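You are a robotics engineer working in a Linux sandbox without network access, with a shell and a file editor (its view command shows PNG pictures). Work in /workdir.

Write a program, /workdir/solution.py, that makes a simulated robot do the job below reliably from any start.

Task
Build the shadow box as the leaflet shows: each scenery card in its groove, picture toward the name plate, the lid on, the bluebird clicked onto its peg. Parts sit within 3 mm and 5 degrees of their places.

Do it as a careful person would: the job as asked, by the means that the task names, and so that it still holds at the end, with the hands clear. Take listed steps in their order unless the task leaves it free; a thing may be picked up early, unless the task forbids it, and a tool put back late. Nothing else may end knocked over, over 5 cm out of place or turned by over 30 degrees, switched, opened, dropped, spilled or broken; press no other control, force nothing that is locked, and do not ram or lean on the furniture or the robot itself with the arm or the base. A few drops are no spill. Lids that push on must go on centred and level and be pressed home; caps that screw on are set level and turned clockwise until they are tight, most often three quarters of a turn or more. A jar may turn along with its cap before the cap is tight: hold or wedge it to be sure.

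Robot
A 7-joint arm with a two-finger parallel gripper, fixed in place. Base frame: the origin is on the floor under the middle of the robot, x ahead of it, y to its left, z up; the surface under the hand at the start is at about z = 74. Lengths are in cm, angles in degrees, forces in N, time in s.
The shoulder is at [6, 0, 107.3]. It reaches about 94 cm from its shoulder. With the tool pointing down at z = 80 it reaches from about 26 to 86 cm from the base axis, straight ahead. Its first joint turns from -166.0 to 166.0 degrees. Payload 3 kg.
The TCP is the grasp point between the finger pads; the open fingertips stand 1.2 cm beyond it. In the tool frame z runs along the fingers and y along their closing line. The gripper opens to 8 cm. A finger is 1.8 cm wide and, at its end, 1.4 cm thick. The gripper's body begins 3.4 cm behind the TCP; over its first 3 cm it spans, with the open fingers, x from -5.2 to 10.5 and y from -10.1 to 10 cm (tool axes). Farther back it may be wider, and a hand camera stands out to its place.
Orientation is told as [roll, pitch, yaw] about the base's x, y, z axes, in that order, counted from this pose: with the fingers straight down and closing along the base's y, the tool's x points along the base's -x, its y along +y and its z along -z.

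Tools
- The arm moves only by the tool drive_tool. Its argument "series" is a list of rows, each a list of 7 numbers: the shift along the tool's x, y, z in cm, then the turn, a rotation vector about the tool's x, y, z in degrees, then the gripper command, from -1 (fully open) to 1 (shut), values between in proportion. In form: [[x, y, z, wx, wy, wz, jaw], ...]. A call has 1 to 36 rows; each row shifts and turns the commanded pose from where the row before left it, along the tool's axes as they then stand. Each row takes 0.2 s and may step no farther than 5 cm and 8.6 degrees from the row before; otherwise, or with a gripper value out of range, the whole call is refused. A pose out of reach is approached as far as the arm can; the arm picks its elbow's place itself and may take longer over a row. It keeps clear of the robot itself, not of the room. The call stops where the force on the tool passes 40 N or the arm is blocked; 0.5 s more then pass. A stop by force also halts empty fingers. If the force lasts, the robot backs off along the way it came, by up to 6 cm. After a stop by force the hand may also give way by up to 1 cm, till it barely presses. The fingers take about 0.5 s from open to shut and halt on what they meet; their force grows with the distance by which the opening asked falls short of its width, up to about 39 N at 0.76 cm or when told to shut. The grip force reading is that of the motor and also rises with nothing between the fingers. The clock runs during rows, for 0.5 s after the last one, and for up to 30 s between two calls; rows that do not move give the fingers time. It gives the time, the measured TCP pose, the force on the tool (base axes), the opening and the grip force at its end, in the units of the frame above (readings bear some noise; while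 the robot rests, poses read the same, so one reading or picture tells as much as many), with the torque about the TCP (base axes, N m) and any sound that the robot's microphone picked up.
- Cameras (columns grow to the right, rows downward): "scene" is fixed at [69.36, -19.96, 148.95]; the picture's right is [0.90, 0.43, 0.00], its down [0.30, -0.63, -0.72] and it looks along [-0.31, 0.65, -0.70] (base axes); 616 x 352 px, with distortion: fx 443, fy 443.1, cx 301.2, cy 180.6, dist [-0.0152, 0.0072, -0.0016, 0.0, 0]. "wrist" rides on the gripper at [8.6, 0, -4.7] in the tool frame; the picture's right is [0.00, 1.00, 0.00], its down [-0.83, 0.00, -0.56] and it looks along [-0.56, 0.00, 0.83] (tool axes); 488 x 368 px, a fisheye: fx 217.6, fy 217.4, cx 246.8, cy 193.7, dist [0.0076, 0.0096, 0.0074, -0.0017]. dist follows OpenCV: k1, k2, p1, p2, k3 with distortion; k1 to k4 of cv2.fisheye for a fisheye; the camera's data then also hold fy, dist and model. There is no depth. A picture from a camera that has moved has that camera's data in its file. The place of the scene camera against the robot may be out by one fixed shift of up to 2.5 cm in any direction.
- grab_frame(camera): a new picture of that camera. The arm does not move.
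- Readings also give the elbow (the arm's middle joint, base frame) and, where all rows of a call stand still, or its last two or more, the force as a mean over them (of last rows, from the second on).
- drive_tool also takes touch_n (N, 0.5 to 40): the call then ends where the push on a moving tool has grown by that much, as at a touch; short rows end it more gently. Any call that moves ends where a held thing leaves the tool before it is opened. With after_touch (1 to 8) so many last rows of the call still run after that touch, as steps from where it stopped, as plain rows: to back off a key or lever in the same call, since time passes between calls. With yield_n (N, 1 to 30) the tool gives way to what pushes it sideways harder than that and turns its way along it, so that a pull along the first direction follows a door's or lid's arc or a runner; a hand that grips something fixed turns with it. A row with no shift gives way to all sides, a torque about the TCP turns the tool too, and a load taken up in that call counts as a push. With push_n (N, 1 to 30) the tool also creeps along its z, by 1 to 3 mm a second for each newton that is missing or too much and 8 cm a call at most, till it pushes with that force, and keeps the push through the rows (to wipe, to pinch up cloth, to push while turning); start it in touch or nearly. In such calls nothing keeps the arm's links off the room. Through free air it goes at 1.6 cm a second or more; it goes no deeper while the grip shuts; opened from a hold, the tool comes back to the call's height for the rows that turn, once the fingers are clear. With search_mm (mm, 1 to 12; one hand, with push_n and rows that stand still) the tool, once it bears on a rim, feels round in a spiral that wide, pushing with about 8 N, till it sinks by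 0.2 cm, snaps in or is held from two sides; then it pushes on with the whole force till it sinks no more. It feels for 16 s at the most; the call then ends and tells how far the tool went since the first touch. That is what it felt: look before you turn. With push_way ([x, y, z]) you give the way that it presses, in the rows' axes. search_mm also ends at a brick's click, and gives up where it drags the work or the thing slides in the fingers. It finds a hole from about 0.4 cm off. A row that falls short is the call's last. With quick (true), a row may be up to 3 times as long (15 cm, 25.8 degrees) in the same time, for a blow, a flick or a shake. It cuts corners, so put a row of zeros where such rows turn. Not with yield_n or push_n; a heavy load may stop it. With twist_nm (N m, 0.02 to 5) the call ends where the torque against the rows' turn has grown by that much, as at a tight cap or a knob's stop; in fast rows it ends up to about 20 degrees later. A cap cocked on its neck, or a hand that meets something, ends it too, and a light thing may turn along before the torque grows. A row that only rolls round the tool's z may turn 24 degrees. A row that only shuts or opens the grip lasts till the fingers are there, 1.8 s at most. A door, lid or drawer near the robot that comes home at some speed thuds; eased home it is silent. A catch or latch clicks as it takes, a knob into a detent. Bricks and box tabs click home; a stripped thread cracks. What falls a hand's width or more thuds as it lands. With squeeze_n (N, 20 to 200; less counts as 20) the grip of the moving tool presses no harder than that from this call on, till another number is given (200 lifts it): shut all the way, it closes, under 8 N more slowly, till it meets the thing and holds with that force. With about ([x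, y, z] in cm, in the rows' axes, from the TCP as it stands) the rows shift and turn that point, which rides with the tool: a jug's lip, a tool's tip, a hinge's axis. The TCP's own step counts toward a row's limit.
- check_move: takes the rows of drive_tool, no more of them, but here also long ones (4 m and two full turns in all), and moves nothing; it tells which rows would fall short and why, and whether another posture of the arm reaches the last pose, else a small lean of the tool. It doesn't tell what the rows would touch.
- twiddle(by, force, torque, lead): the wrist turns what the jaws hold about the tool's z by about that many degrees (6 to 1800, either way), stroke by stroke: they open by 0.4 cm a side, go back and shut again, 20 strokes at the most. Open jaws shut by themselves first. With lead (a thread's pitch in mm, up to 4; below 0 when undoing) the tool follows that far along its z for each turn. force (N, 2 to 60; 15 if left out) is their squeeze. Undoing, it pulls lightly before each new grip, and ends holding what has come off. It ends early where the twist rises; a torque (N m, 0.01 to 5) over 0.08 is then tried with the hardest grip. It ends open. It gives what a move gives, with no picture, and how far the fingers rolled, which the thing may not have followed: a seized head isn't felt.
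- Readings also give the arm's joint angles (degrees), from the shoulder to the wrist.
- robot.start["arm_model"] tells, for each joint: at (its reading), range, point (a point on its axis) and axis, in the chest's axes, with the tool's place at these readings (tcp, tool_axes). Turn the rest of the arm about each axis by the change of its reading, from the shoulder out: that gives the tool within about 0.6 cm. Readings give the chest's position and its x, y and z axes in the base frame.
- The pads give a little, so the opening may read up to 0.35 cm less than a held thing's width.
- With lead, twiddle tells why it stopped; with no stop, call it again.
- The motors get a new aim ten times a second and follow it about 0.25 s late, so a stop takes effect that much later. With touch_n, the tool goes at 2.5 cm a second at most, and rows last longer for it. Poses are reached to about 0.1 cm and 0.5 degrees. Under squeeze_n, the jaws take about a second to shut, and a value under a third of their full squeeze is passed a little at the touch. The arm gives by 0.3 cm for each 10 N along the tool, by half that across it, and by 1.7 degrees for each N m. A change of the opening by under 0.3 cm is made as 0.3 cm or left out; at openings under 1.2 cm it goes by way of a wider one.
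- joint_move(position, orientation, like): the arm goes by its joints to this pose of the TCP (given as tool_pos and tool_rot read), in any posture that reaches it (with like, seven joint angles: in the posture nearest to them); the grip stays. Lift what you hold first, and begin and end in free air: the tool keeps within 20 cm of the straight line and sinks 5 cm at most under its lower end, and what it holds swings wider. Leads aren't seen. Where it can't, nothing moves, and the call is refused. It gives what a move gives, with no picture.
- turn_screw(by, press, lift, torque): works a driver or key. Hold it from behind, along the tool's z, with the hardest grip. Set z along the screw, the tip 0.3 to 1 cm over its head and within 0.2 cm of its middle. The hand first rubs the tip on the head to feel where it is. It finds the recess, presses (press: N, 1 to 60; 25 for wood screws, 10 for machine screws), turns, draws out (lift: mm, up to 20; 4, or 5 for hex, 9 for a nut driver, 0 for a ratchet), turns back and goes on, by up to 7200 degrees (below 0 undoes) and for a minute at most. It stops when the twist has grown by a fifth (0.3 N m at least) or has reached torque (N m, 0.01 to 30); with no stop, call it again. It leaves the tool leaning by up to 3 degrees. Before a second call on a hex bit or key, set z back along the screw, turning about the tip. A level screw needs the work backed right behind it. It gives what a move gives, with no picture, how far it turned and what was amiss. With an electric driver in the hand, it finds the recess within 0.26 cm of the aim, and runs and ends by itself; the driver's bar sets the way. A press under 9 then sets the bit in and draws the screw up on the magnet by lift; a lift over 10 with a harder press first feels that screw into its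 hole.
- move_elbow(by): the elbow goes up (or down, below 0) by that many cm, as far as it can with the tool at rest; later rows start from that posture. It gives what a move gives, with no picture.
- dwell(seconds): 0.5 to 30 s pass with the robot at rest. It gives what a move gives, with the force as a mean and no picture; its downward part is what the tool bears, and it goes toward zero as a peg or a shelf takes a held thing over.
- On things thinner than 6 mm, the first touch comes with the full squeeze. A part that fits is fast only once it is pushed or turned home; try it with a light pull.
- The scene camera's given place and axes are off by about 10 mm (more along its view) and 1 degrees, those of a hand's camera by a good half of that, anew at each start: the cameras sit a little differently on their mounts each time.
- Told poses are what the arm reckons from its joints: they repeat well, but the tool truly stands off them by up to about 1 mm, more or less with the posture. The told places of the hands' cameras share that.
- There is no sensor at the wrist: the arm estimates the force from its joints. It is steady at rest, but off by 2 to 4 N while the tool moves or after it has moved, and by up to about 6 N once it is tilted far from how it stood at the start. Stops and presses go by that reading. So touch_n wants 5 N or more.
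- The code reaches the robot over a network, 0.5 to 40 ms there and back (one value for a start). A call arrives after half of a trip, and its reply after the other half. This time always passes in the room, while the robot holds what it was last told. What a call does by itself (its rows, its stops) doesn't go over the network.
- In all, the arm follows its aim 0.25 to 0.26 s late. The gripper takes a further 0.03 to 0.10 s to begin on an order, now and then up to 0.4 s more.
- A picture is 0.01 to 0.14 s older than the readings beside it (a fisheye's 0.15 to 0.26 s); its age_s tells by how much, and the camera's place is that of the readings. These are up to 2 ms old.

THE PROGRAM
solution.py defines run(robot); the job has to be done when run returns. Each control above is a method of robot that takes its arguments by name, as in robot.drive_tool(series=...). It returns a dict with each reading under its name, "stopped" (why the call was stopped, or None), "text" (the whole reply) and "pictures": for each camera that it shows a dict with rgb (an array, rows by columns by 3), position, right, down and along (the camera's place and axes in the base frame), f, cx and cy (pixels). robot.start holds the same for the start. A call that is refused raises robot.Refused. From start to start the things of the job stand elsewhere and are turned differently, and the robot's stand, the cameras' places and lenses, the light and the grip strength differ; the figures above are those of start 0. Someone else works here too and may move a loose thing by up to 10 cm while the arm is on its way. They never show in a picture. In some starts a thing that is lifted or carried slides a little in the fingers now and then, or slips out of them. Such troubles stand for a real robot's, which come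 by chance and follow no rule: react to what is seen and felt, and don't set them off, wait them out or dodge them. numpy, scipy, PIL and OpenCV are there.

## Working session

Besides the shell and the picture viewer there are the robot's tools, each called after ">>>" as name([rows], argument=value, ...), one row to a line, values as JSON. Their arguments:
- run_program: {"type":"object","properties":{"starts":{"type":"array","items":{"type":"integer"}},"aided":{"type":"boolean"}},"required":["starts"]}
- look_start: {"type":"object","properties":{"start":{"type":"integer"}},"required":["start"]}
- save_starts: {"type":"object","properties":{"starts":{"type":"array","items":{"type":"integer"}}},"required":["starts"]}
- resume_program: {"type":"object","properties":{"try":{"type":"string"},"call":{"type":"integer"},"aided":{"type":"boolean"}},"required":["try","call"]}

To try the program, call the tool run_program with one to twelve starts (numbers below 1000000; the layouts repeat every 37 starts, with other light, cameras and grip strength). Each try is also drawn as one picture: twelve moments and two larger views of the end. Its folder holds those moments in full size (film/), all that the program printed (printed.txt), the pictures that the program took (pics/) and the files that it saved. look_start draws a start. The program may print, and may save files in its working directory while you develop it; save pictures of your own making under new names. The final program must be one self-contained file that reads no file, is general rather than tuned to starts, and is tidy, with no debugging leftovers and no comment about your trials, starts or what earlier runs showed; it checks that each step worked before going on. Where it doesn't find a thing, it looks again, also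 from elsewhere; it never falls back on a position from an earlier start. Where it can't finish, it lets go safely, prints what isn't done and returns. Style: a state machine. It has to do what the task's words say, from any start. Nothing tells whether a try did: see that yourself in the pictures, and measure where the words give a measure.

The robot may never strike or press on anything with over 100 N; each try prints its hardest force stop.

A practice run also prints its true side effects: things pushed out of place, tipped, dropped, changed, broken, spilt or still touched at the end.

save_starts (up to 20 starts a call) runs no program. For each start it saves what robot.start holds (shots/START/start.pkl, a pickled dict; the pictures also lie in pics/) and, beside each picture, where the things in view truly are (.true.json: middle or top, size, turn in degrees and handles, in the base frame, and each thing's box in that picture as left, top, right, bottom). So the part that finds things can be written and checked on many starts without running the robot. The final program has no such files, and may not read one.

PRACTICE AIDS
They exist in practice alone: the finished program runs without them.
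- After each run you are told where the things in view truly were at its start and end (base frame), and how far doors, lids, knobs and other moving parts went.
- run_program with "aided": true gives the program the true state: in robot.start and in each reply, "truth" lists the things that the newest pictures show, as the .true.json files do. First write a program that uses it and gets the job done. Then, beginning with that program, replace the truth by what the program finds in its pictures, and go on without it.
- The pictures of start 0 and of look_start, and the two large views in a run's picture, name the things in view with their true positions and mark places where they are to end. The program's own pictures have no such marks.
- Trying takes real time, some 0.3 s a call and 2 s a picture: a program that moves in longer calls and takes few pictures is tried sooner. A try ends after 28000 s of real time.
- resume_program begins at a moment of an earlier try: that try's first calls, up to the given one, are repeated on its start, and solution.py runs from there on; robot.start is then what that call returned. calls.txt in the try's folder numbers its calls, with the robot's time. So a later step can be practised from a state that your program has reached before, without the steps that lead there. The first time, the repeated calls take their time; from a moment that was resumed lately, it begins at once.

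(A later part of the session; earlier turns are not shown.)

```bash
cd /workdir; grep -h -B3 -A2 "passed its limit" runs/070_start3039/trace.txt | cut -c1-200; echo; grep -h "passed its limit" runs/070_start3037/trace.txt runs/070_start3042/trace.txt | cut -c1-150; echo; awk '/== .* seat_lid/{f=1} f' runs/070_start3043/trace.txt | grep "^==\|SETBACK\|fit LID.*track\|_peg\|pinch_bird" | grep -v "check_move\|fit BIRD" | sed -e 's/moved \[[^]]*\]//' | cut -c1-150 | head -50
```

```text
#242 457s grip<shut_on<take 5r {'squeeze_n': 200} p[64.64, 14.48, 77.38] r[0.3, 0.0, 12.6] F[2.0, 0.6, 2.3] w1.38 q7 6.2  
#243 458s rise<pick_bird 6r  p[64.6, 14.49, 80.3] r[0.3, 0.0, 12.6] F[2.4, 0.5, 0.1] w1.38 q7 5.8  
#244 check_move manages<can_go every row is in reach
#245 463s  23r  p[50.56, 31.81, 88.59] r[-0.3, 34.2, -42.7] F[-0.6, -1.0, 3.5] w1.4 q7 48.7 stopped in row 21: the force on the tool passed its limit at 84 N (the readings are from a 
bird: stopped in row 21: the force on the tool passed its limit at 84 N (the readings are from after the stop); the commanded pose is now the measured one
== [31] recover bird @245
#246 465s rise<recover 6r  p[50.62, 31.86, 92.54] r[-0.2, 34.1, -42.7] F[-0.6, 1.0, 1.2] w1.4 q7 50.6  

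#394 765s  10r  p[55.27, 33.13, 88.31] r[0.1, 34.4, -39.7] F[1.0, -1.2, 1.5] w1.4 q7 31.4 stopped in row 7: the force on the tool passed its limit at 
bird: stopped in row 7: the force on the tool passed its limit at 40 N (the readings are from after the stop); the commanded pose is now the measured 
#409 793s seek<peg_bird 10r {'push_n': 9, 'search_mm': 4, 'push_way': [-0.0017453283658983086, 0.001745325707611866, 0.9999969538288951]} p[46.69, 39.
#240 417s  36r  p[42.23, 43.95, 88.43] r[0.5, -34.6, 132.2] F[0.2, 0.3, 0.3] w1.37 q7 -125.0 stopped in row 35: the force on the tool passed its limit
bird: stopped in row 35: the force on the tool passed its limit at 40 N (the readings are from after the stop); the commanded pose is now the measured

== [27] seat_lid lid @202
  fit LID v[51] track_lid<seat_lid at [28.78 53.21 85.97] yaw -44.79 lean 0.13  score 0.90 n 547
== [28] find_bird bird @213
== [29] pinch_bird bird @218
#220 374s pinch_bird 12r  p[28.32, 29.15, 81.34] r[0.3, -0.1, 108.4] F[1.3, -0.2, -0.7] w8.0 q7 -23.2  
#222 375s take<pinch_bird 4r  p[28.44, 29.2, 79.38] r[-0.2, 0.1, 108.4] F[0.1, 0.0, 0.8] w6.6 q7 -10.5  
#223 377s feel<take<pinch_bird 7r {'touch_n': 8.0} p[28.35, 29.16, 76.28] r[-0.2, 0.1, 108.4] F[1.7, -0.4, 1.1] w6.6 q7 -0.1  
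#224 380s grip<take<pinch_bird 7r {'squeeze_n': 20} p[28.35, 29.16, 76.28] r[-0.2, 0.1, 108.4] F[1.6, -0.3, 1.1] w4.34 q7 -0.1  
#227 385s rise<pinch_bird 6r  p[28.27, 29.14, 80.35] r[-0.2, 0.1, 108.4] F[2.5, 0.1, 0.1] w3.35 q7 -5.9  
== [30] set_down_bird bird @227
== [31] find_bird bird @233
== [32] pinch_bird bird @240
#242 422s pinch_bird 34r  p[55.86, 35.4, 81.64] r[0.1, -22.1, -59.5] F[3.7, 0.0, 1.2] w7.97 q7 90.0  
#244 423s take<pinch_bird 4r  p[55.77, 35.36, 79.58] r[0.1, -22.1, -59.5] F[3.5, -1.0, 0.7] w7.47 q7 90.1  
#245 425s feel<take<pinch_bird 6r {'touch_n': 8.0} p[55.83, 35.38, 76.58] r[0.1, -22.2, -59.5] F[3.5, -2.5, 1.6] w7.47 q7 90.4  
#246 427s grip<take<pinch_bird 7r {'squeeze_n': 20} p[55.84, 35.39, 76.59] r[0.1, -22.2, -59.5] F[3.5, -2.6, 1.5] w5.49 q7 90.4  
#249 433s rise<pinch_bird 6r  p[55.8, 35.38, 80.6] r[0.1, -22.2, -59.5] F[2.8, -1.5, 0.4] w4.68 q7 90.4  
== [33] set_down_bird bird @249
== [34] find_bird bird @255
== [35] pick_bird bird @260
== [36] recover bird @272
== [37] find_bird bird @281
== [38] tip_bird bird @286
== [39] pinch_bird bird @286
#288 514s pinch_bird 16r  p[39.02, 48.55, 82.43] r[-0.1, -36.2, 135.5] F[-1.6, 0.7, -1.0] w8.0 q7 -134.2  
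#290 515s take<pinch_bird 4r  p[39.11, 48.56, 80.36] r[-0.1, -36.2, 135.5] F[0.6, 1.8, -0.1] w7.5 q7 -136.0  
#291 517s feel<take<pinch_bird 6r {'touch_n': 8.0} p[39.07, 48.47, 77.37] r[-0.1, -36.2, 135.5] F[-0.4, 1.8, 0.1] w7.5 q7 -138.5  
#292 519s grip<take<pinch_bird 7r {'squeeze_n': 20} p[39.07, 48.49, 77.4] r[0.2, -36.0, 135.2] F[-0.3, 0.9, -0.5] w5.8 q7 -137.9  
#295 526s rise<pinch_bird 6r  p[39.02, 48.48, 81.37] r[0.2, -36.0, 135.2] F[-0.9, 1.9, -2.1] w1.33 q7 -134.7  
== [40] set_down_bird bird @295
== [41] find_bird bird @303
== [42] tip_bird bird @308
== [43] find_bird bird @312
== [44] pinch_bird bird @317
#319 578s pinch_bird 21r  p[52.34, 31.22, 81.58] r[0.2, 44.1, 46.0] F[3.6, -0.7, 1.7] w8.0 q7 -22.5  
#321 579s take<pinch_bird 4r  p[52.31, 31.29, 79.63] r[0.2, 44.1, 46.0] F[4.1, 0.6, 0.7] w7.5 q7 -22.9  
#322 581s feel<take<pinch_bird 6r {'touch_n': 8.0} p[52.35, 31.21, 76.6] r[0.2, 44.1, 46.0] F[2.5, 0.5, 2.6] w7.5 q7 -22.4  
#323 583s grip<take<pinch_bird 7r {'squeeze_n': 20} p[52.36, 31.21, 76.61] r[0.2, 44.1, 46.0] F[2.6, 0.5, 2.6] w5.55 q7 -22.4  
#326 589s rise<pinch_bird 6r  p[52.33, 31.28, 80.65] r[0.2, 44.1, 46.0] F[4.1, 0.0, -0.5] w4.68 q7 -22.4  
== [45] set_down_bird bird @326
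== [46] find_bird bird @332
== [47] pick_bird bird @337
== [48] peg_bird bird @345
  fit LID v[79] track_lid<correct<peg_bird at [28.27 53.94 86.37] yaw -43.08 lean 3.18  score 0.77 n 556
  fit LID v[80] track_lid<correct<peg_bird at [28.28 53.97 86.37] yaw -42.86 lean 3.21  score 0.77 n 518
== [49] press_bird bird @351
== [50] check_bird bird @354
  fit LID v[82] track_lid<check_bird at [28.27 53.96 86.36] yaw -42.78 lean 3.20  score 0.81 n 558
```

```bash
cd /workdir; wc -l src/*.py; ls work | head -100 | tr '\n' ' '
```

```text
    97 src/10_geom.py
    98 src/20_view.py
   134 src/30_shape.py
   190 src/40_kit.py
   338 src/50_match.py
   208 src/60_arm.py
   418 src/70_bench.py
   218 src/75_grips.py
   768 src/80_job.py
  2469 total
```

```bash
cd /workdir; grep -n "^    def \|^def \|^class " src/80_job.py src/70_bench.py src/75_grips.py src/60_arm.py
```

```text
src/80_job.py:8:class Job:
src/80_job.py:13:    def __init__(self, robot):
src/80_job.py:25:    def run(self):
src/80_job.py:43:    def part(self):
src/80_job.py:48:    def next_step(self):
src/80_job.py:62:    def shut_on(self, solids, place, opening, widths, firmly=True):
src/80_job.py:74:    def take(self, solids, place, tool, opening, widths):
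src/80_job.py:83:    def let_go(self, opening):
src/80_job.py:90:    def put_back(self):
src/80_job.py:97:    def refit_load(self, shape, view, leeway, least):
src/80_job.py:106:    def clear_for(self, grip, spare=0.2):
src/80_job.py:115:    def first_in_reach(self, grips):
src/80_job.py:123:    def survey(self):
src/80_job.py:142:    def fresh_spin(self, step):
src/80_job.py:146:    def recover(self):
src/80_job.py:183:    def give_up(self):
src/80_job.py:188:    def put_down(self):
src/80_job.py:196:    def withdraw(self):
src/80_job.py:203:    def choose_stand_grip(self, card):
src/80_job.py:219:    def pick_card(self):
src/80_job.py:250:    def regrip_card(self):
src/80_job.py:290:    def slot_card(self):
src/80_job.py:329:    def check_card(self):
src/80_job.py:353:    def find_card(self):
src/80_job.py:372:    def free_face_grips(self, card, spare=0.2):
src/80_job.py:383:    def lift_card(self):
src/80_job.py:410:    def postpone_card(self):
src/80_job.py:421:    def choose_slide(self, card, lying):
src/80_job.py:446:    def slide_card(self):
src/80_job.py:463:    def pinch_card(self):
src/80_job.py:484:    def lay_card(self):
src/80_job.py:516:    def lid_seat(self):
src/80_job.py:521:    def choose_lid_grip(self):
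src/80_job.py:538:    def pick_lid(self):
src/80_job.py:551:    def seat_lid(self):
src/80_job.py:591:    def bird_seat(self):
src/80_job.py:594:    def find_bird(self):
src/80_job.py:602:    def tip_bird(self):
src/80_job.py:629:    def free_pinches(self, grips, spare=0.7):
src/80_job.py:639:    def pinch_bird(self):
src/80_job.py:655:    def set_down_bird(self):
src/80_job.py:692:    def pick_bird(self):
src/80_job.py:712:    def peg_bird(self):
src/80_job.py:739:    def press_bird(self):
src/80_job.py:753:    def check_bird(self):
src/80_job.py:767:def run(robot):
src/70_bench.py:6:def colours_at(views, points, screens=()):
src/70_bench.py:12:def bird_paint(rgb):
src/70_bench.py:18:def face_costs(card, names, views, screens=(), leans=(0,)):
src/70_bench.py:33:def plate_forward(frame, views):
src/70_bench.py:35:    def contrast(place):
src/70_bench.py:48:def turned_like(place, before):
src/70_bench.py:53:class Bench:
src/70_bench.py:56:    def __init__(self, robot, arm):
src/70_bench.py:68:    def cards(self):
src/70_bench.py:72:    def obstacles(self, *but):
src/70_bench.py:78:    def slotted(self):
src/70_bench.py:82:    def grounds(self):
src/70_bench.py:85:    def over_ground(self, solids, place):
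src/70_bench.py:89:    def room(self, solids, place, *but):
src/70_bench.py:93:    def hand_room(self, width, tool, *but):
src/70_bench.py:100:    def route(self, start, target):
src/70_bench.py:105:    def go(self, target):
src/70_bench.py:112:    def untwist(self):
src/70_bench.py:122:    def trespasses(self, route):
src/70_bench.py:125:    def can_go(self, *targets, then=()):
src/70_bench.py:131:    def mat_spots(self, margin):
src/70_bench.py:138:    def look(self):
src/70_bench.py:145:    def look_from(self, target):
src/70_bench.py:149:    def overview(self, spin):
src/70_bench.py:155:    def sweep(self):
src/70_bench.py:163:    def balance(self, views):
src/70_bench.py:174:    def find_board(self, views):
src/70_bench.py:183:    def find_table(self, views):
src/70_bench.py:188:    def track_board(self, views):
src/70_bench.py:197:    def sort_cards(self, colours, stands):
src/70_bench.py:206:    def look_from_any(self, tools):
src/70_bench.py:210:    def views_of(self, point, spin):
src/70_bench.py:215:    def view_of_face(self, card):
src/70_bench.py:221:    def could_rest(self, colour, card):
src/70_bench.py:234:    def sight_card(self, colour, views, guess, spots=None):
src/70_bench.py:246:    def search_card(self, colour, spin):
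src/70_bench.py:271:    def groove(self, colour):
src/70_bench.py:274:    def fit_frame(self, start, views, leeway=(1, 1, 0.5, 0.5, 0.5, 4)):
src/70_bench.py:283:    def search_frame(self, views):
src/70_bench.py:290:    def calibrate(self, overview):
src/70_bench.py:304:    def track_frame(self, view):
src/70_bench.py:313:    def search_lid(self, views, heights):
src/70_bench.py:324:    def screens_at(self, height):
src/70_bench.py:327:    def track_lid(self, view):
src/70_bench.py:336:    def frame_under_lid(self):
src/70_bench.py:341:    def bird_spots(self, views, plan, count):
src/70_bench.py:352:    def spot_bird(self, views):
src/70_bench.py:359:    def expect_bird(self, place):
src/70_bench.py:362:    def bears_bird(self, place):
src/70_bench.py:367:    def fit_bird(self, spot, views):
src/70_bench.py:393:    def look_at_bird(self, spot):
src/70_bench.py:412:    def search_bird(self):
src/75_grips.py:25:def plain_grip(spin):
src/75_grips.py:30:def spin_of(held):
src/75_grips.py:34:def centred(held):
src/75_grips.py:40:def is_plain(held):
src/75_grips.py:45:def by_faces(held):
src/75_grips.py:49:def lowest(solids, place):
src/75_grips.py:53:def beyond_mat(points, board):
src/75_grips.py:58:def ground_under(points, board):
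src/75_grips.py:63:def card_edge(angle):
src/75_grips.py:69:def next_regrip(held):
src/75_grips.py:71:    def strain(angle):
src/75_grips.py:82:def face_grips(colour, card):
src/75_grips.py:106:def before_edge(card, grip):
src/75_grips.py:111:def swing_path(card, grip):
src/75_grips.py:119:def laid_flat(card, board):
src/75_grips.py:126:def ways_to_edge(card, table):
src/75_grips.py:133:def tipped_off(card, board, table):
src/75_grips.py:141:def border_pinches(colour, card, board):
src/75_grips.py:166:def perches(frame, card):
src/75_grips.py:173:def on_its_side(bird):
src/75_grips.py:177:def resting(bird, held):
src/75_grips.py:183:def standing(held, most):
src/75_grips.py:193:def bird_pinches(bird, board, askew=False):
src/60_arm.py:6:class Setback(Exception):
src/60_arm.py:10:class Arm:
src/60_arm.py:17:    def __init__(self, robot):
src/60_arm.py:24:    def note(self, reading):
src/60_arm.py:29:    def heard(self, *words):
src/60_arm.py:32:    def steady(self, camera):
src/60_arm.py:39:    def azimuth(self, point):
src/60_arm.py:42:    def stretch(self, T):
src/60_arm.py:47:    def roll(self, T):
src/60_arm.py:52:    def knuckles(self, T):
src/60_arm.py:59:    def twisted(self):
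src/60_arm.py:64:    def reaches(self, *poses):
src/60_arm.py:67:    def manages(self, poses):
src/60_arm.py:74:    def axes_at(self, point, spin, tilt):
src/60_arm.py:78:    def spin_and_tilt(self, T):
src/60_arm.py:86:    def route(self, start, target, clearance, hull):
src/60_arm.py:97:    def lines(start, targets, step=3.8, swing=8.2):
src/60_arm.py:108:    def slid(self, target, point=(0, 0, 0)):
src/60_arm.py:112:    def gaze(self, point, distance, spin=0.0, sideways=0.0, outward=0.0):
src/60_arm.py:124:    def downward(self):
src/60_arm.py:127:    def still(self, count):
src/60_arm.py:130:    def rows_through(self, poses):
src/60_arm.py:133:    def drive(self, rows, **options):
src/60_arm.py:144:    def follow(self, poses):
src/60_arm.py:150:    def move(self, *targets, step=3.8):
src/60_arm.py:153:    def rise(self, height):
src/60_arm.py:158:    def unroll(self):
src/60_arm.py:164:    def swing_to(self, point):
src/60_arm.py:170:    def feel(self, *targets, force=8.0, step=0.5):
src/60_arm.py:184:    def press(self, force):
src/60_arm.py:189:    def wipe(self, *targets):
src/60_arm.py:194:    def seek(self, millimetres):
src/60_arm.py:199:    def grip(self, opening, gently=False):
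```

```bash
cd /workdir; sed -n 1,202p src/80_job.py
```

```text
# ---------------------------------------------------------------- the job

PARTS = (*CARDS, "lid", "bird")


class Job:
    """A state machine: each state is a method that returns the next one. A setback leads to recover."""

    TRIES, STEPS = 12, 150  # for each part

    def __init__(self, robot):
        self.robot = robot
        self.arm = Arm(robot)
        self.bench = Bench(robot, self.arm)
        self.surveyed = False
        self.setbacks, self.steps = Counter(), Counter()
        self.postponed = set()  # cards that wait until the other cards are out of the way
        self.source = None  # where the tool took its load, and the opening it came in with
        self.knocked = self.jammed = False  # since the load was taken: any setback, and one at its seat
        self.tried = []  # where the fingers have gone for a loose thing
        self.unchecked = False  # whether a card has been let go in its groove and not yet been looked at

    def run(self):
        state = self.survey
        while state:
            task = self.part if self.surveyed else "survey"
            self.steps[task] += 1
            if self.steps[task] == self.STEPS:
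                state = self.give_up
            try:
                state = state()
            except (Setback, self.robot.Refused, ValueError) as trouble:
                print(f"{task}: {trouble}")
                self.setbacks[task] += 1
                fallback = self.recover if self.setbacks[task] < self.TRIES else self.give_up
                state = {self.give_up: self.put_down, self.put_down: None, self.withdraw: None}.get(state, fallback)
        missing = [part for part in PARTS if part not in self.bench.placed]
        print("Not done: " + ", ".join(missing) if missing else "The shadow box is built.")

    @property
    def part(self):
        """The part whose turn it is."""
        left = [part for part in PARTS if part not in self.bench.placed]
        return next(iter([part for part in left if part in CARDS and part not in self.postponed] or left), None)

    def next_step(self):
        bench = self.bench
        if self.part in CARDS and bench.load:
            return self.slot_card if by_faces(bench.held) else self.lay_card
        if self.part in CARDS:
            return self.pick_card if self.part in bench.waiting else self.find_card
        if self.part == "lid":
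            return self.seat_lid if bench.load else self.pick_lid
        if self.part == "bird":
            return self.peg_bird if bench.load else self.find_bird
        return self.withdraw

    # ---- handling

    def shut_on(self, solids, place, opening, widths, firmly=True):
        """Shuts the fingers, gently at first, and checks that they meet the width of the thing."""
        arm, bench = self.arm, self.bench
        arm.grip(0, gently=True)
        if firmly and widths[0] < arm.width < widths[1]:
            arm.grip(0)
        if not widths[0] < arm.width < widths[1]:
            arm.grip(opening)
            raise Setback("the fingers did not get hold")
        bench.load, bench.held = solids, inverse(arm.tool) @ place
        self.source, self.knocked, self.jammed = (arm.tool, opening), False, False

    def take(self, solids, place, tool, opening, widths):
        """Comes down to the tool pose with the fingers at this opening, centres the thing with them, and shuts them."""
        self.arm.jaw = 1 - opening / 4
        self.arm.move(shift(z=3) @ tool, step=1.5)
        if self.arm.feel(self.arm.slid(tool)):
            raise Setback("the fingers met something")
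        self.arm.grip(widths[1] + 0.3, gently=True)
        self.shut_on(solids, place, opening, widths)

    def let_go(self, opening):
        self.arm.grip(opening)
        if self.arm.width < opening - 0.5:
            self.arm.grip(0, gently=True)
            raise Setback("the fingers do not open")
        self.bench.load = []

    def put_back(self):
        """Sets the load down where it was taken."""
        tool, opening = self.source
        self.bench.go(shift(z=4) @ tool)
        self.arm.feel(tool, step=0.3)
        self.let_go(opening)

    def refit_load(self, shape, view, leeway, least):
        """Brings up to date how the load sits in the fingers, in which it may have slid down."""
        view.screens = view.screens[:1]
        starts = [shift(z=-slide) @ self.arm.tool @ self.bench.held for slide in (0, 0.6, 1.2, 1.8, 2.4)]
        seen = best_of(fit(shape, start, [view], leeway, (10, 7, 5, 3, 2, 2)) for start in starts)
        if seen.score > least:
            self.bench.held = inverse(self.arm.tool) @ seen.pose
        return seen.score > least

    def clear_for(self, grip, spare=0.2):
        """Whether the hand can come to this grip on the loose card along its fingers, and from above."""
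        bench, back = self.bench, grip.tool @ shift(z=-4)
        return (self.arm.reaches(grip.tool, back, shift(z=12) @ grip.tool)
                and bench.over_ground(PALM + WRIST, grip.tool) > 0.5
                and all(bench.hand_room(grip.opening, grip.tool @ shift(z=-z), self.part) > spare for z in (0, 2))
                and bench.room(finger_solids(0.2), grip.tool, self.part) > 0.2
                and all(bench.hand_room(grip.opening, shift(z=z) @ back) > spare + 0.1 for z in (0, 4)))

    def first_in_reach(self, grips):
        """The first of the grips that the arm can get to; those at places that were tried before come last."""
        if self.tried:
            grips = sorted(islice(grips, 40), key=lambda g: sum(norm(g.tool[:3, 3] - p) < 1.5 for p in self.tried))
        return next((grip for grip in islice(grips, 14) if self.bench.can_go(grip.tool)), None)

    # ---- finding things, at the start and after a setback

    def survey(self):
        bench = self.bench
        bench.mount, bench.frame, bench.lid, bench.bird, bench.waiting = np.eye(4), None, None, None, {}
        bench.board = search_board([View(picture) for picture in self.robot.start["pictures"].values()])
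        if self.setbacks["survey"] > 1:
            bench.board = search_board(bench.sweep())
        views = bench.overview(self.fresh_spin("survey"))
        bench.find_board(views)
        bench.balance(views)
        bench.search_frame(views)
        bench.calibrate(views)
        bench.track_board(views)
        bench.find_table(views)
        bench.sort_cards(CARDS, [shift(x, y) for x, y in STANDS])
        self.surveyed = True
        bench.search_lid(views, [0])
        bench.spot_bird(views)
        return self.next_step

    def fresh_spin(self, step):
        """Each new try looks from another side."""
        return (0, -45, -135, 45, -90)[self.setbacks[step] % 5]

    def recover(self):
        """Gets the hand clear, and finds the board, the frame, the lid and the bird anew."""
        arm, bench, self.knocked = self.arm, self.bench, True
        if bench.load and arm.width < SHUT:
            bench.load = []
            if self.part in CARDS:
                card = arm.tool @ bench.held
                below = flat(*apply(card, CARD_MIDDLE)[:2], bench.board[2, 3], yaw_of(card))
                bench.fallen[self.part] = below @ turn(x=90) @ pose(-CARD_MIDDLE)
        with suppress(Setback):
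            if not bench.load:
                if arm.jaw == 1:
                    arm.grip(min(arm.width + NARROW, 8))
                arm.move(arm.tool @ shift(z=-2), step=0.7)
            arm.rise(4)
        arm.unroll()
        if not self.surveyed:
            return self.survey
        bench.untwist()
        bench.go(shift(z=1) @ arm.tool)
        if not bench.load:
            arm.jaw = -1.0
        if not (bench.load or self.unchecked):
            self.postponed.clear()
        views = bench.overview(self.fresh_spin(self.part))
        bench.track_board(views)
        if "lid" in bench.placed:
            bench.search_lid(views, [LID_SEAT])
            bench.frame = bench.frame_under_lid()
        else:
            bench.search_frame(views)
            if not (bench.load and self.part == "lid"):
                bench.search_lid(views, [0, LID_SEAT] if self.part == "lid" else [0])
        if self.part and not (bench.load and self.part == "bird"):
            bench.spot_bird(views)
        return self.next_step

    def give_up(self):
        if self.bench.load:
            self.put_back()
        return self.withdraw

    def put_down(self):
        """Lets go of the load right here, on whatever is under it."""
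        arm = self.arm
        if arm.width > SHUT:
            arm.feel(shift(z=TABLE_LEVEL + 2 - arm.tool[2, 3]) @ arm.tool)
        self.let_go(min(arm.width + 2, 8))
        return self.withdraw

    def withdraw(self):
        self.arm.rise(6)
        self.bench.go(shift(z=1) @ self.arm.tool)
        return None

    # ---- the cards
```

```bash
cd /workdir; sed -n 512,768p src/80_job.py
```

```text
        return self.find_card

    # ---- the lid

    def lid_seat(self):
        """Of the two ways round that the held lid can go on, the one that suits the arm."""
        seats = [self.bench.frame @ shift(z=LID_SEAT) @ turn(z=flip) for flip in (0, 180)]
        return min(seats, key=lambda seat: abs(self.arm.roll(seat @ inverse(self.bench.held))))

    def choose_lid_grip(self):
        """A grip on the lid's block, across or along it, and the width that goes with it."""
        arm, bench = self.arm, self.bench
        choices = []
        for spin, lean in product((90, 270, 0, 180), (0, 14, -14, 26, -26)):
            grip = shift(z=abs(lean) / 70) @ LID_GRIP @ turn(z=spin) @ FLIP @ turn(y=lean)
            width, tool = 2.2 if spin % 180 else 4.8, bench.lid @ grip
            seats = [bench.frame @ shift(z=LID_SEAT + 8) @ turn(z=flip) @ grip for flip in (0, 180)]
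            if arm.reaches(tool, shift(z=14.5) @ tool) and any(map(arm.reaches, seats)):
                room = min(bench.hand_room(width + 2.4, shift(z=z) @ tool, "lid") for z in (0, 5))
                if room > 0.5:
                    merit = min(room, 2.5) - abs(arm.roll(tool)) / 200 - width / 5 - abs(lean) / 10
                    choices.append((merit, grip, width))
        if not choices:
            raise Setback("the lid is out of reach")
        return max(choices, key=lambda choice: choice[0])[1:]

    def pick_lid(self):
        arm, bench = self.arm, self.bench
        bench.untwist()
        grip, width = self.choose_lid_grip()
        arm.jaw = -1.0
        bench.track_lid(bench.look_from(shift(z=13) @ bench.lid @ grip))
        arm.move(shift(z=5) @ bench.lid @ grip, step=2)
        bench.track_lid(bench.look())
        self.take(LID.solids, bench.lid, bench.lid @ grip, width + 2.4, (width - 0.4, width + 0.3))
        bench.lid = None
        arm.rise(3)
        return self.seat_lid

    def seat_lid(self):
        arm, bench = self.arm, self.bench

        def tool_for(height):
            return shift(z=height) @ self.lid_seat() @ inverse(bench.held)

        def height():
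            return (arm.tool @ bench.held)[2, 3] - self.lid_seat()[2, 3]

        def refit(view):
            if not self.refit_load(LID, view, (0.5, 0.5, 0.5, 5, 5, 5), 0.5):
                bench.held = bench.held @ shift(z=-2)
                self.put_back()
                raise Setback("the lid does not sit in the fingers as it did")

        refit(bench.look_from(tool_for(8)))
        bench.track_frame(bench.look())
        arm.move(tool_for(2.5), step=2)
        refit(bench.look())
        arm.feel(*(arm.slid(tool_for(z), bench.held[:3, 3]) for z in (1.6, -1.0)), step=0.25)
        if height() > 0.4:
            refit(bench.look())
        if height() > 0.4:
            arm.seek(4)
        if height() > 0.4:
            raise Setback("the lid does not go on")
        arm.press(20)
        self.let_go(arm.width + 2)
        bench.lid = self.lid_seat()
        arm.rise(9)
        bench.track_lid(bench.look())
        miss = difference(self.lid_seat(), bench.lid)
        if abs(miss[2]) > 0.35 or norm(miss[3:5]) > 1.5:
            raise Setback("the lid is not level on the frame")
        bench.frame = bench.frame_under_lid()
        bench.placed.append("lid")
        return self.next_step

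    # ---- the bird

    def bird_seat(self):
        return flat(*apply(self.bench.lid, (0, 0, LID_BLOCK)), yaw_of(self.bench.frame_under_lid()))

    def find_bird(self):
        self.arm.jaw = -1.0
        self.bench.untwist()
        self.bench.search_bird()
        if lean_of(self.bench.bird) < 20:
            return self.pick_bird
        return self.pinch_bird if on_its_side(self.bench.bird) else self.tip_bird

    def tip_bird(self):
        """Nudges the bird, which has come to rest on its edge, over onto its side."""
        arm, bench = self.arm, self.bench
        corners = apply(bench.bird, corners_of(BIRD.solids))
        level = corners[:, 2].min() + 2.4
        point, choices = np.array([*corners[corners[:, 2] > level].mean(0)[:2], level]), []
        for side, spin, lean in product((1, -1), range(-180, 91, 30), (0, 25, -25)):
            way = side * unit(bench.bird[:3, 1] * (1, 1, 0))
            tool = pose(point, arm.axes_at(point, spin, (0, 0, 0))) @ turn(y=lean) @ shift(z=-1.2)
            path, landing = [pose(far * way) @ tool for far in (-3.3, 0.9)], pose(2.5 * way) @ bench.bird
            room = min(bench.hand_room(0, shift(z=z) @ T, "bird") for T in path for z in (0, 6))
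            if room > 0.5 and arm.reaches(*path):
                merit = (min(room, 2) + min(bench.room(BIRD_BULK, landing, "bird"), 6) - abs(lean) / 25
                         - abs(arm.roll(tool)) / 150 - max(beyond_mat(landing[None, :3, 3], bench.board)[0], -4))
                choices.append((merit, path, landing))
        choices.sort(key=lambda choice: -choice[0])
        _, path, landing = next((choice for choice in choices if bench.can_go(*choice[1])), (0, None, None))
        if path is None:
            return self.pinch_bird
        arm.jaw = 1.0
        bench.go(shift(z=4) @ path[0])
        if arm.feel(*path, step=0.3):
            raise Setback("the fingers met something")
        arm.rise(4)
        bench.expect_bird(landing)
        return self.find_bird

    def free_pinches(self, grips, spare=0.7):
        """Of these grips on the bird, the ones that have room; the best first."""
        arm, choices = self.arm, []
        for grip in grips:
            if arm.reaches(grip.tool, shift(z=15) @ grip.tool):
                room = min(self.bench.hand_room(grip.opening, shift(z=z) @ grip.tool, "bird") for z in (0, 5, 10))
                strain = abs(arm.roll(grip.tool)) / 150 + max(arm.stretch(grip.tool) - 64, 0) / 4
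                choices += [grip._replace(cost=grip.cost - min(room, 3) / 2 + strain)] * bool(room > spare)
        return sorted(choices, key=lambda grip: grip.cost)

    def pinch_bird(self):
        arm, bench = self.arm, self.bench
        for askew, spare in [(False, 0.7)] * bool(on_its_side(bench.bird)) + [(True, 0.7), (True, 0.25)]:
            if grip := self.first_in_reach(self.free_pinches(bird_pinches(bench.bird, bench.board, askew), spare)):
                break
        else:
            raise Setback("the bird is out of reach")
        view = bench.look_from(shift(z=5) @ grip.tool)
        seen = fit(BIRD, bench.bird, [view], (0.3, 0.3, 0.1, 3, 3, 3), (6, 4, 3, 2, 2), bench.obstacles("bird"))
        if seen.score < 0.5:
            raise Setback("the bird is not where it was")
        self.take(BIRD.solids, bench.bird, grip.tool, grip.opening, grip.width)
        bench.bird = None
        arm.rise(4)
        return self.set_down_bird

    def set_down_bird(self):
        """Stands the bird on a free part of the mat, or, where this grip cannot, lays it there."""
        arm, bench = self.arm, self.bench
        self.refit_load(BIRD, bench.look(), (0.3, 0.3, 0.3, 8, 8, 8), 0.5)
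        rest = standing(bench.held, 22)
        next_grips = [Grip(0, BIRD_GRIP @ turn(z=spin) @ FLIP, None, 4, None) for spin in (0, 180)]
        if rest is None:
            bird = arm.tool @ bench.held
            rest = resting(turn(z=-yaw_of(bird)) @ pose(axes=bird[:3, :3]), bench.held)
            lying = shift(z=1.2) @ turn(x=np.copysign(BIRD_LYING, rest[2, 1]))
            next_grips = [g for g in bird_pinches(lying, np.eye(4)) if standing(g.held, 14) is not None]
        grip = rest @ inverse(bench.held)

        def bother(spot):
            crosswise = abs(np.cross(spot[:3, 0], unit(spot[:3, 3] - arm.shoulder))[2])
            return (5 * crosswise + abs(arm.roll(spot @ grip)) / 150 + abs(arm.stretch(spot @ grip) - 55) / 10
                    - min(norm(spot[:2, 3] - bench.frame[:2, 3]), 30) / 4)

        def suits(spot):
            return (arm.reaches(spot @ grip) and bench.room(BIRD_BULK, spot) > 5
                    and bench.hand_room(7.5, spot @ grip) > 1.5
                    and self.free_pinches(g._replace(tool=spot @ g.tool) for g in next_grips)
                    and bench.can_go(spot @ grip))

        spots = sorted((spot @ turn(z=yaw) for spot in bench.mat_spots(8) for yaw in range(0, 360, 15)), key=bother)
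        spot = next(filter(suits, spots), None)
        if spot is None:
            raise Setback("there is no room to set the bird down")
        bench.go(shift(z=3) @ spot @ grip)
        arm.feel(arm.slid(spot @ grip), step=0.3)
        if arm.tool[2, 3] - (spot @ grip)[2, 3] > 1.6:
            raise Setback("something is in the way on the mat")
        self.let_go(7.5)
        bench.expect_bird(arm.tool @ bench.held)
        arm.rise(5)
        return self.find_bird

    def pick_bird(self):
        """Takes the standing bird from above by its flat sides."""
        arm, bench = self.arm, self.bench
        bird = upright(bench.bird)
        grips = [BIRD_GRIP @ turn(z=spin) @ FLIP for spin in (0, 180)]
        grip = min(grips, key=lambda g: max(100, *(abs(arm.roll(T @ g)) for T in (bird, bench.frame))))
        if bench.hand_room(4, bird @ grip, "bird", "lid") < 0.5:
            return self.pinch_bird
        view = bench.look_from(shift(z=5) @ bird @ grip)
        seen = fit(BIRD, bird, [view], (0.5, 0.5, 0.05, 0.1, 0.1, 5), (6, 4, 3, 2, 2))
        if seen.score < 0.5:
            raise Setback("the bird is not where it was")
        bird = upright(seen.pose)
        self.take(BIRD.solids, bird, bird @ grip, 4, (1.0, 1.7))
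        bench.held, bench.bird = centred(bench.held), None
        if norm(difference(self.bird_seat(), bird)[:3]) < 0.6:
            return self.press_bird
        arm.rise(3)
        return self.peg_bird

    def peg_bird(self):
        arm, bench = self.arm, self.bench

        def tool_for(height):
            return shift(z=height) @ self.bird_seat() @ inverse(bench.held)

        def correct(view):
            bench.track_lid(view)
            self.refit_load(BIRD, view, (0.02, 0.02, 0.3, 0.3, 0.5, 0.3), 0.45)

        def on_peg():
            return arm.heard("snap", "click") or difference(self.bird_seat(), arm.tool @ bench.held)[2] < 0.65

        if self.jammed or not by_faces(bench.held) or lean_of(bench.held @ FLIP) > 15:
            return self.set_down_bird
        correct(bench.look_from(tool_for(7)))
        arm.move(tool_for(2.6), step=2)
        correct(bench.look())
        arm.sounds.clear()
        arm.feel(*(arm.slid(tool_for(z), bench.held[:3, 3]) for z in (1.6, -0.6)), step=0.2)
        if not on_peg():
            arm.seek(4)
        if not on_peg():
            self.jammed = True
            raise Setback("the socket does not find the peg")
        return self.press_bird

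    def press_bird(self):
        arm, bench = self.arm, self.bench
        askew = difference(self.bird_seat(), arm.tool @ bench.held)[5]
        if abs(askew) > 2:
            arm.move(arm.tool @ turn(z=askew))
        for force in (16, 24, 32):
            if not arm.heard("snap", "click"):
                arm.press(force)
        arm.press(8)
        self.let_go(4)
        bench.expect_bird(self.bird_seat())
        arm.rise(8)
        return self.check_bird

    def check_bird(self):
        arm, bench = self.arm, self.bench
        spin = arm.spin_and_tilt(arm.tool)[0]
        views = [bench.look_from(arm.gaze(apply(bench.bird, (0, 0, 2)), 18, spin, sideways)) for sideways in (20, -20)]
        bench.track_lid(views[-1])
        seen = fit(BIRD, self.bird_seat(), views, (0.3, 0.3, 0.3, 3, 3, 5), (6, 4, 3, 2, 2))
        miss = difference(self.bird_seat(), seen.pose)
        in_place = seen.score > 0.5 and norm(miss[:2]) < 0.3 and abs(miss[2]) < 0.45 and norm(miss[3:]) < 5
        if not (in_place and arm.heard("snap", "click")):
            raise Setback("the bird is not clicked onto its peg")
        bench.placed.append("bird")
        return self.next_step


def run(robot):
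    Job(robot).run()
```

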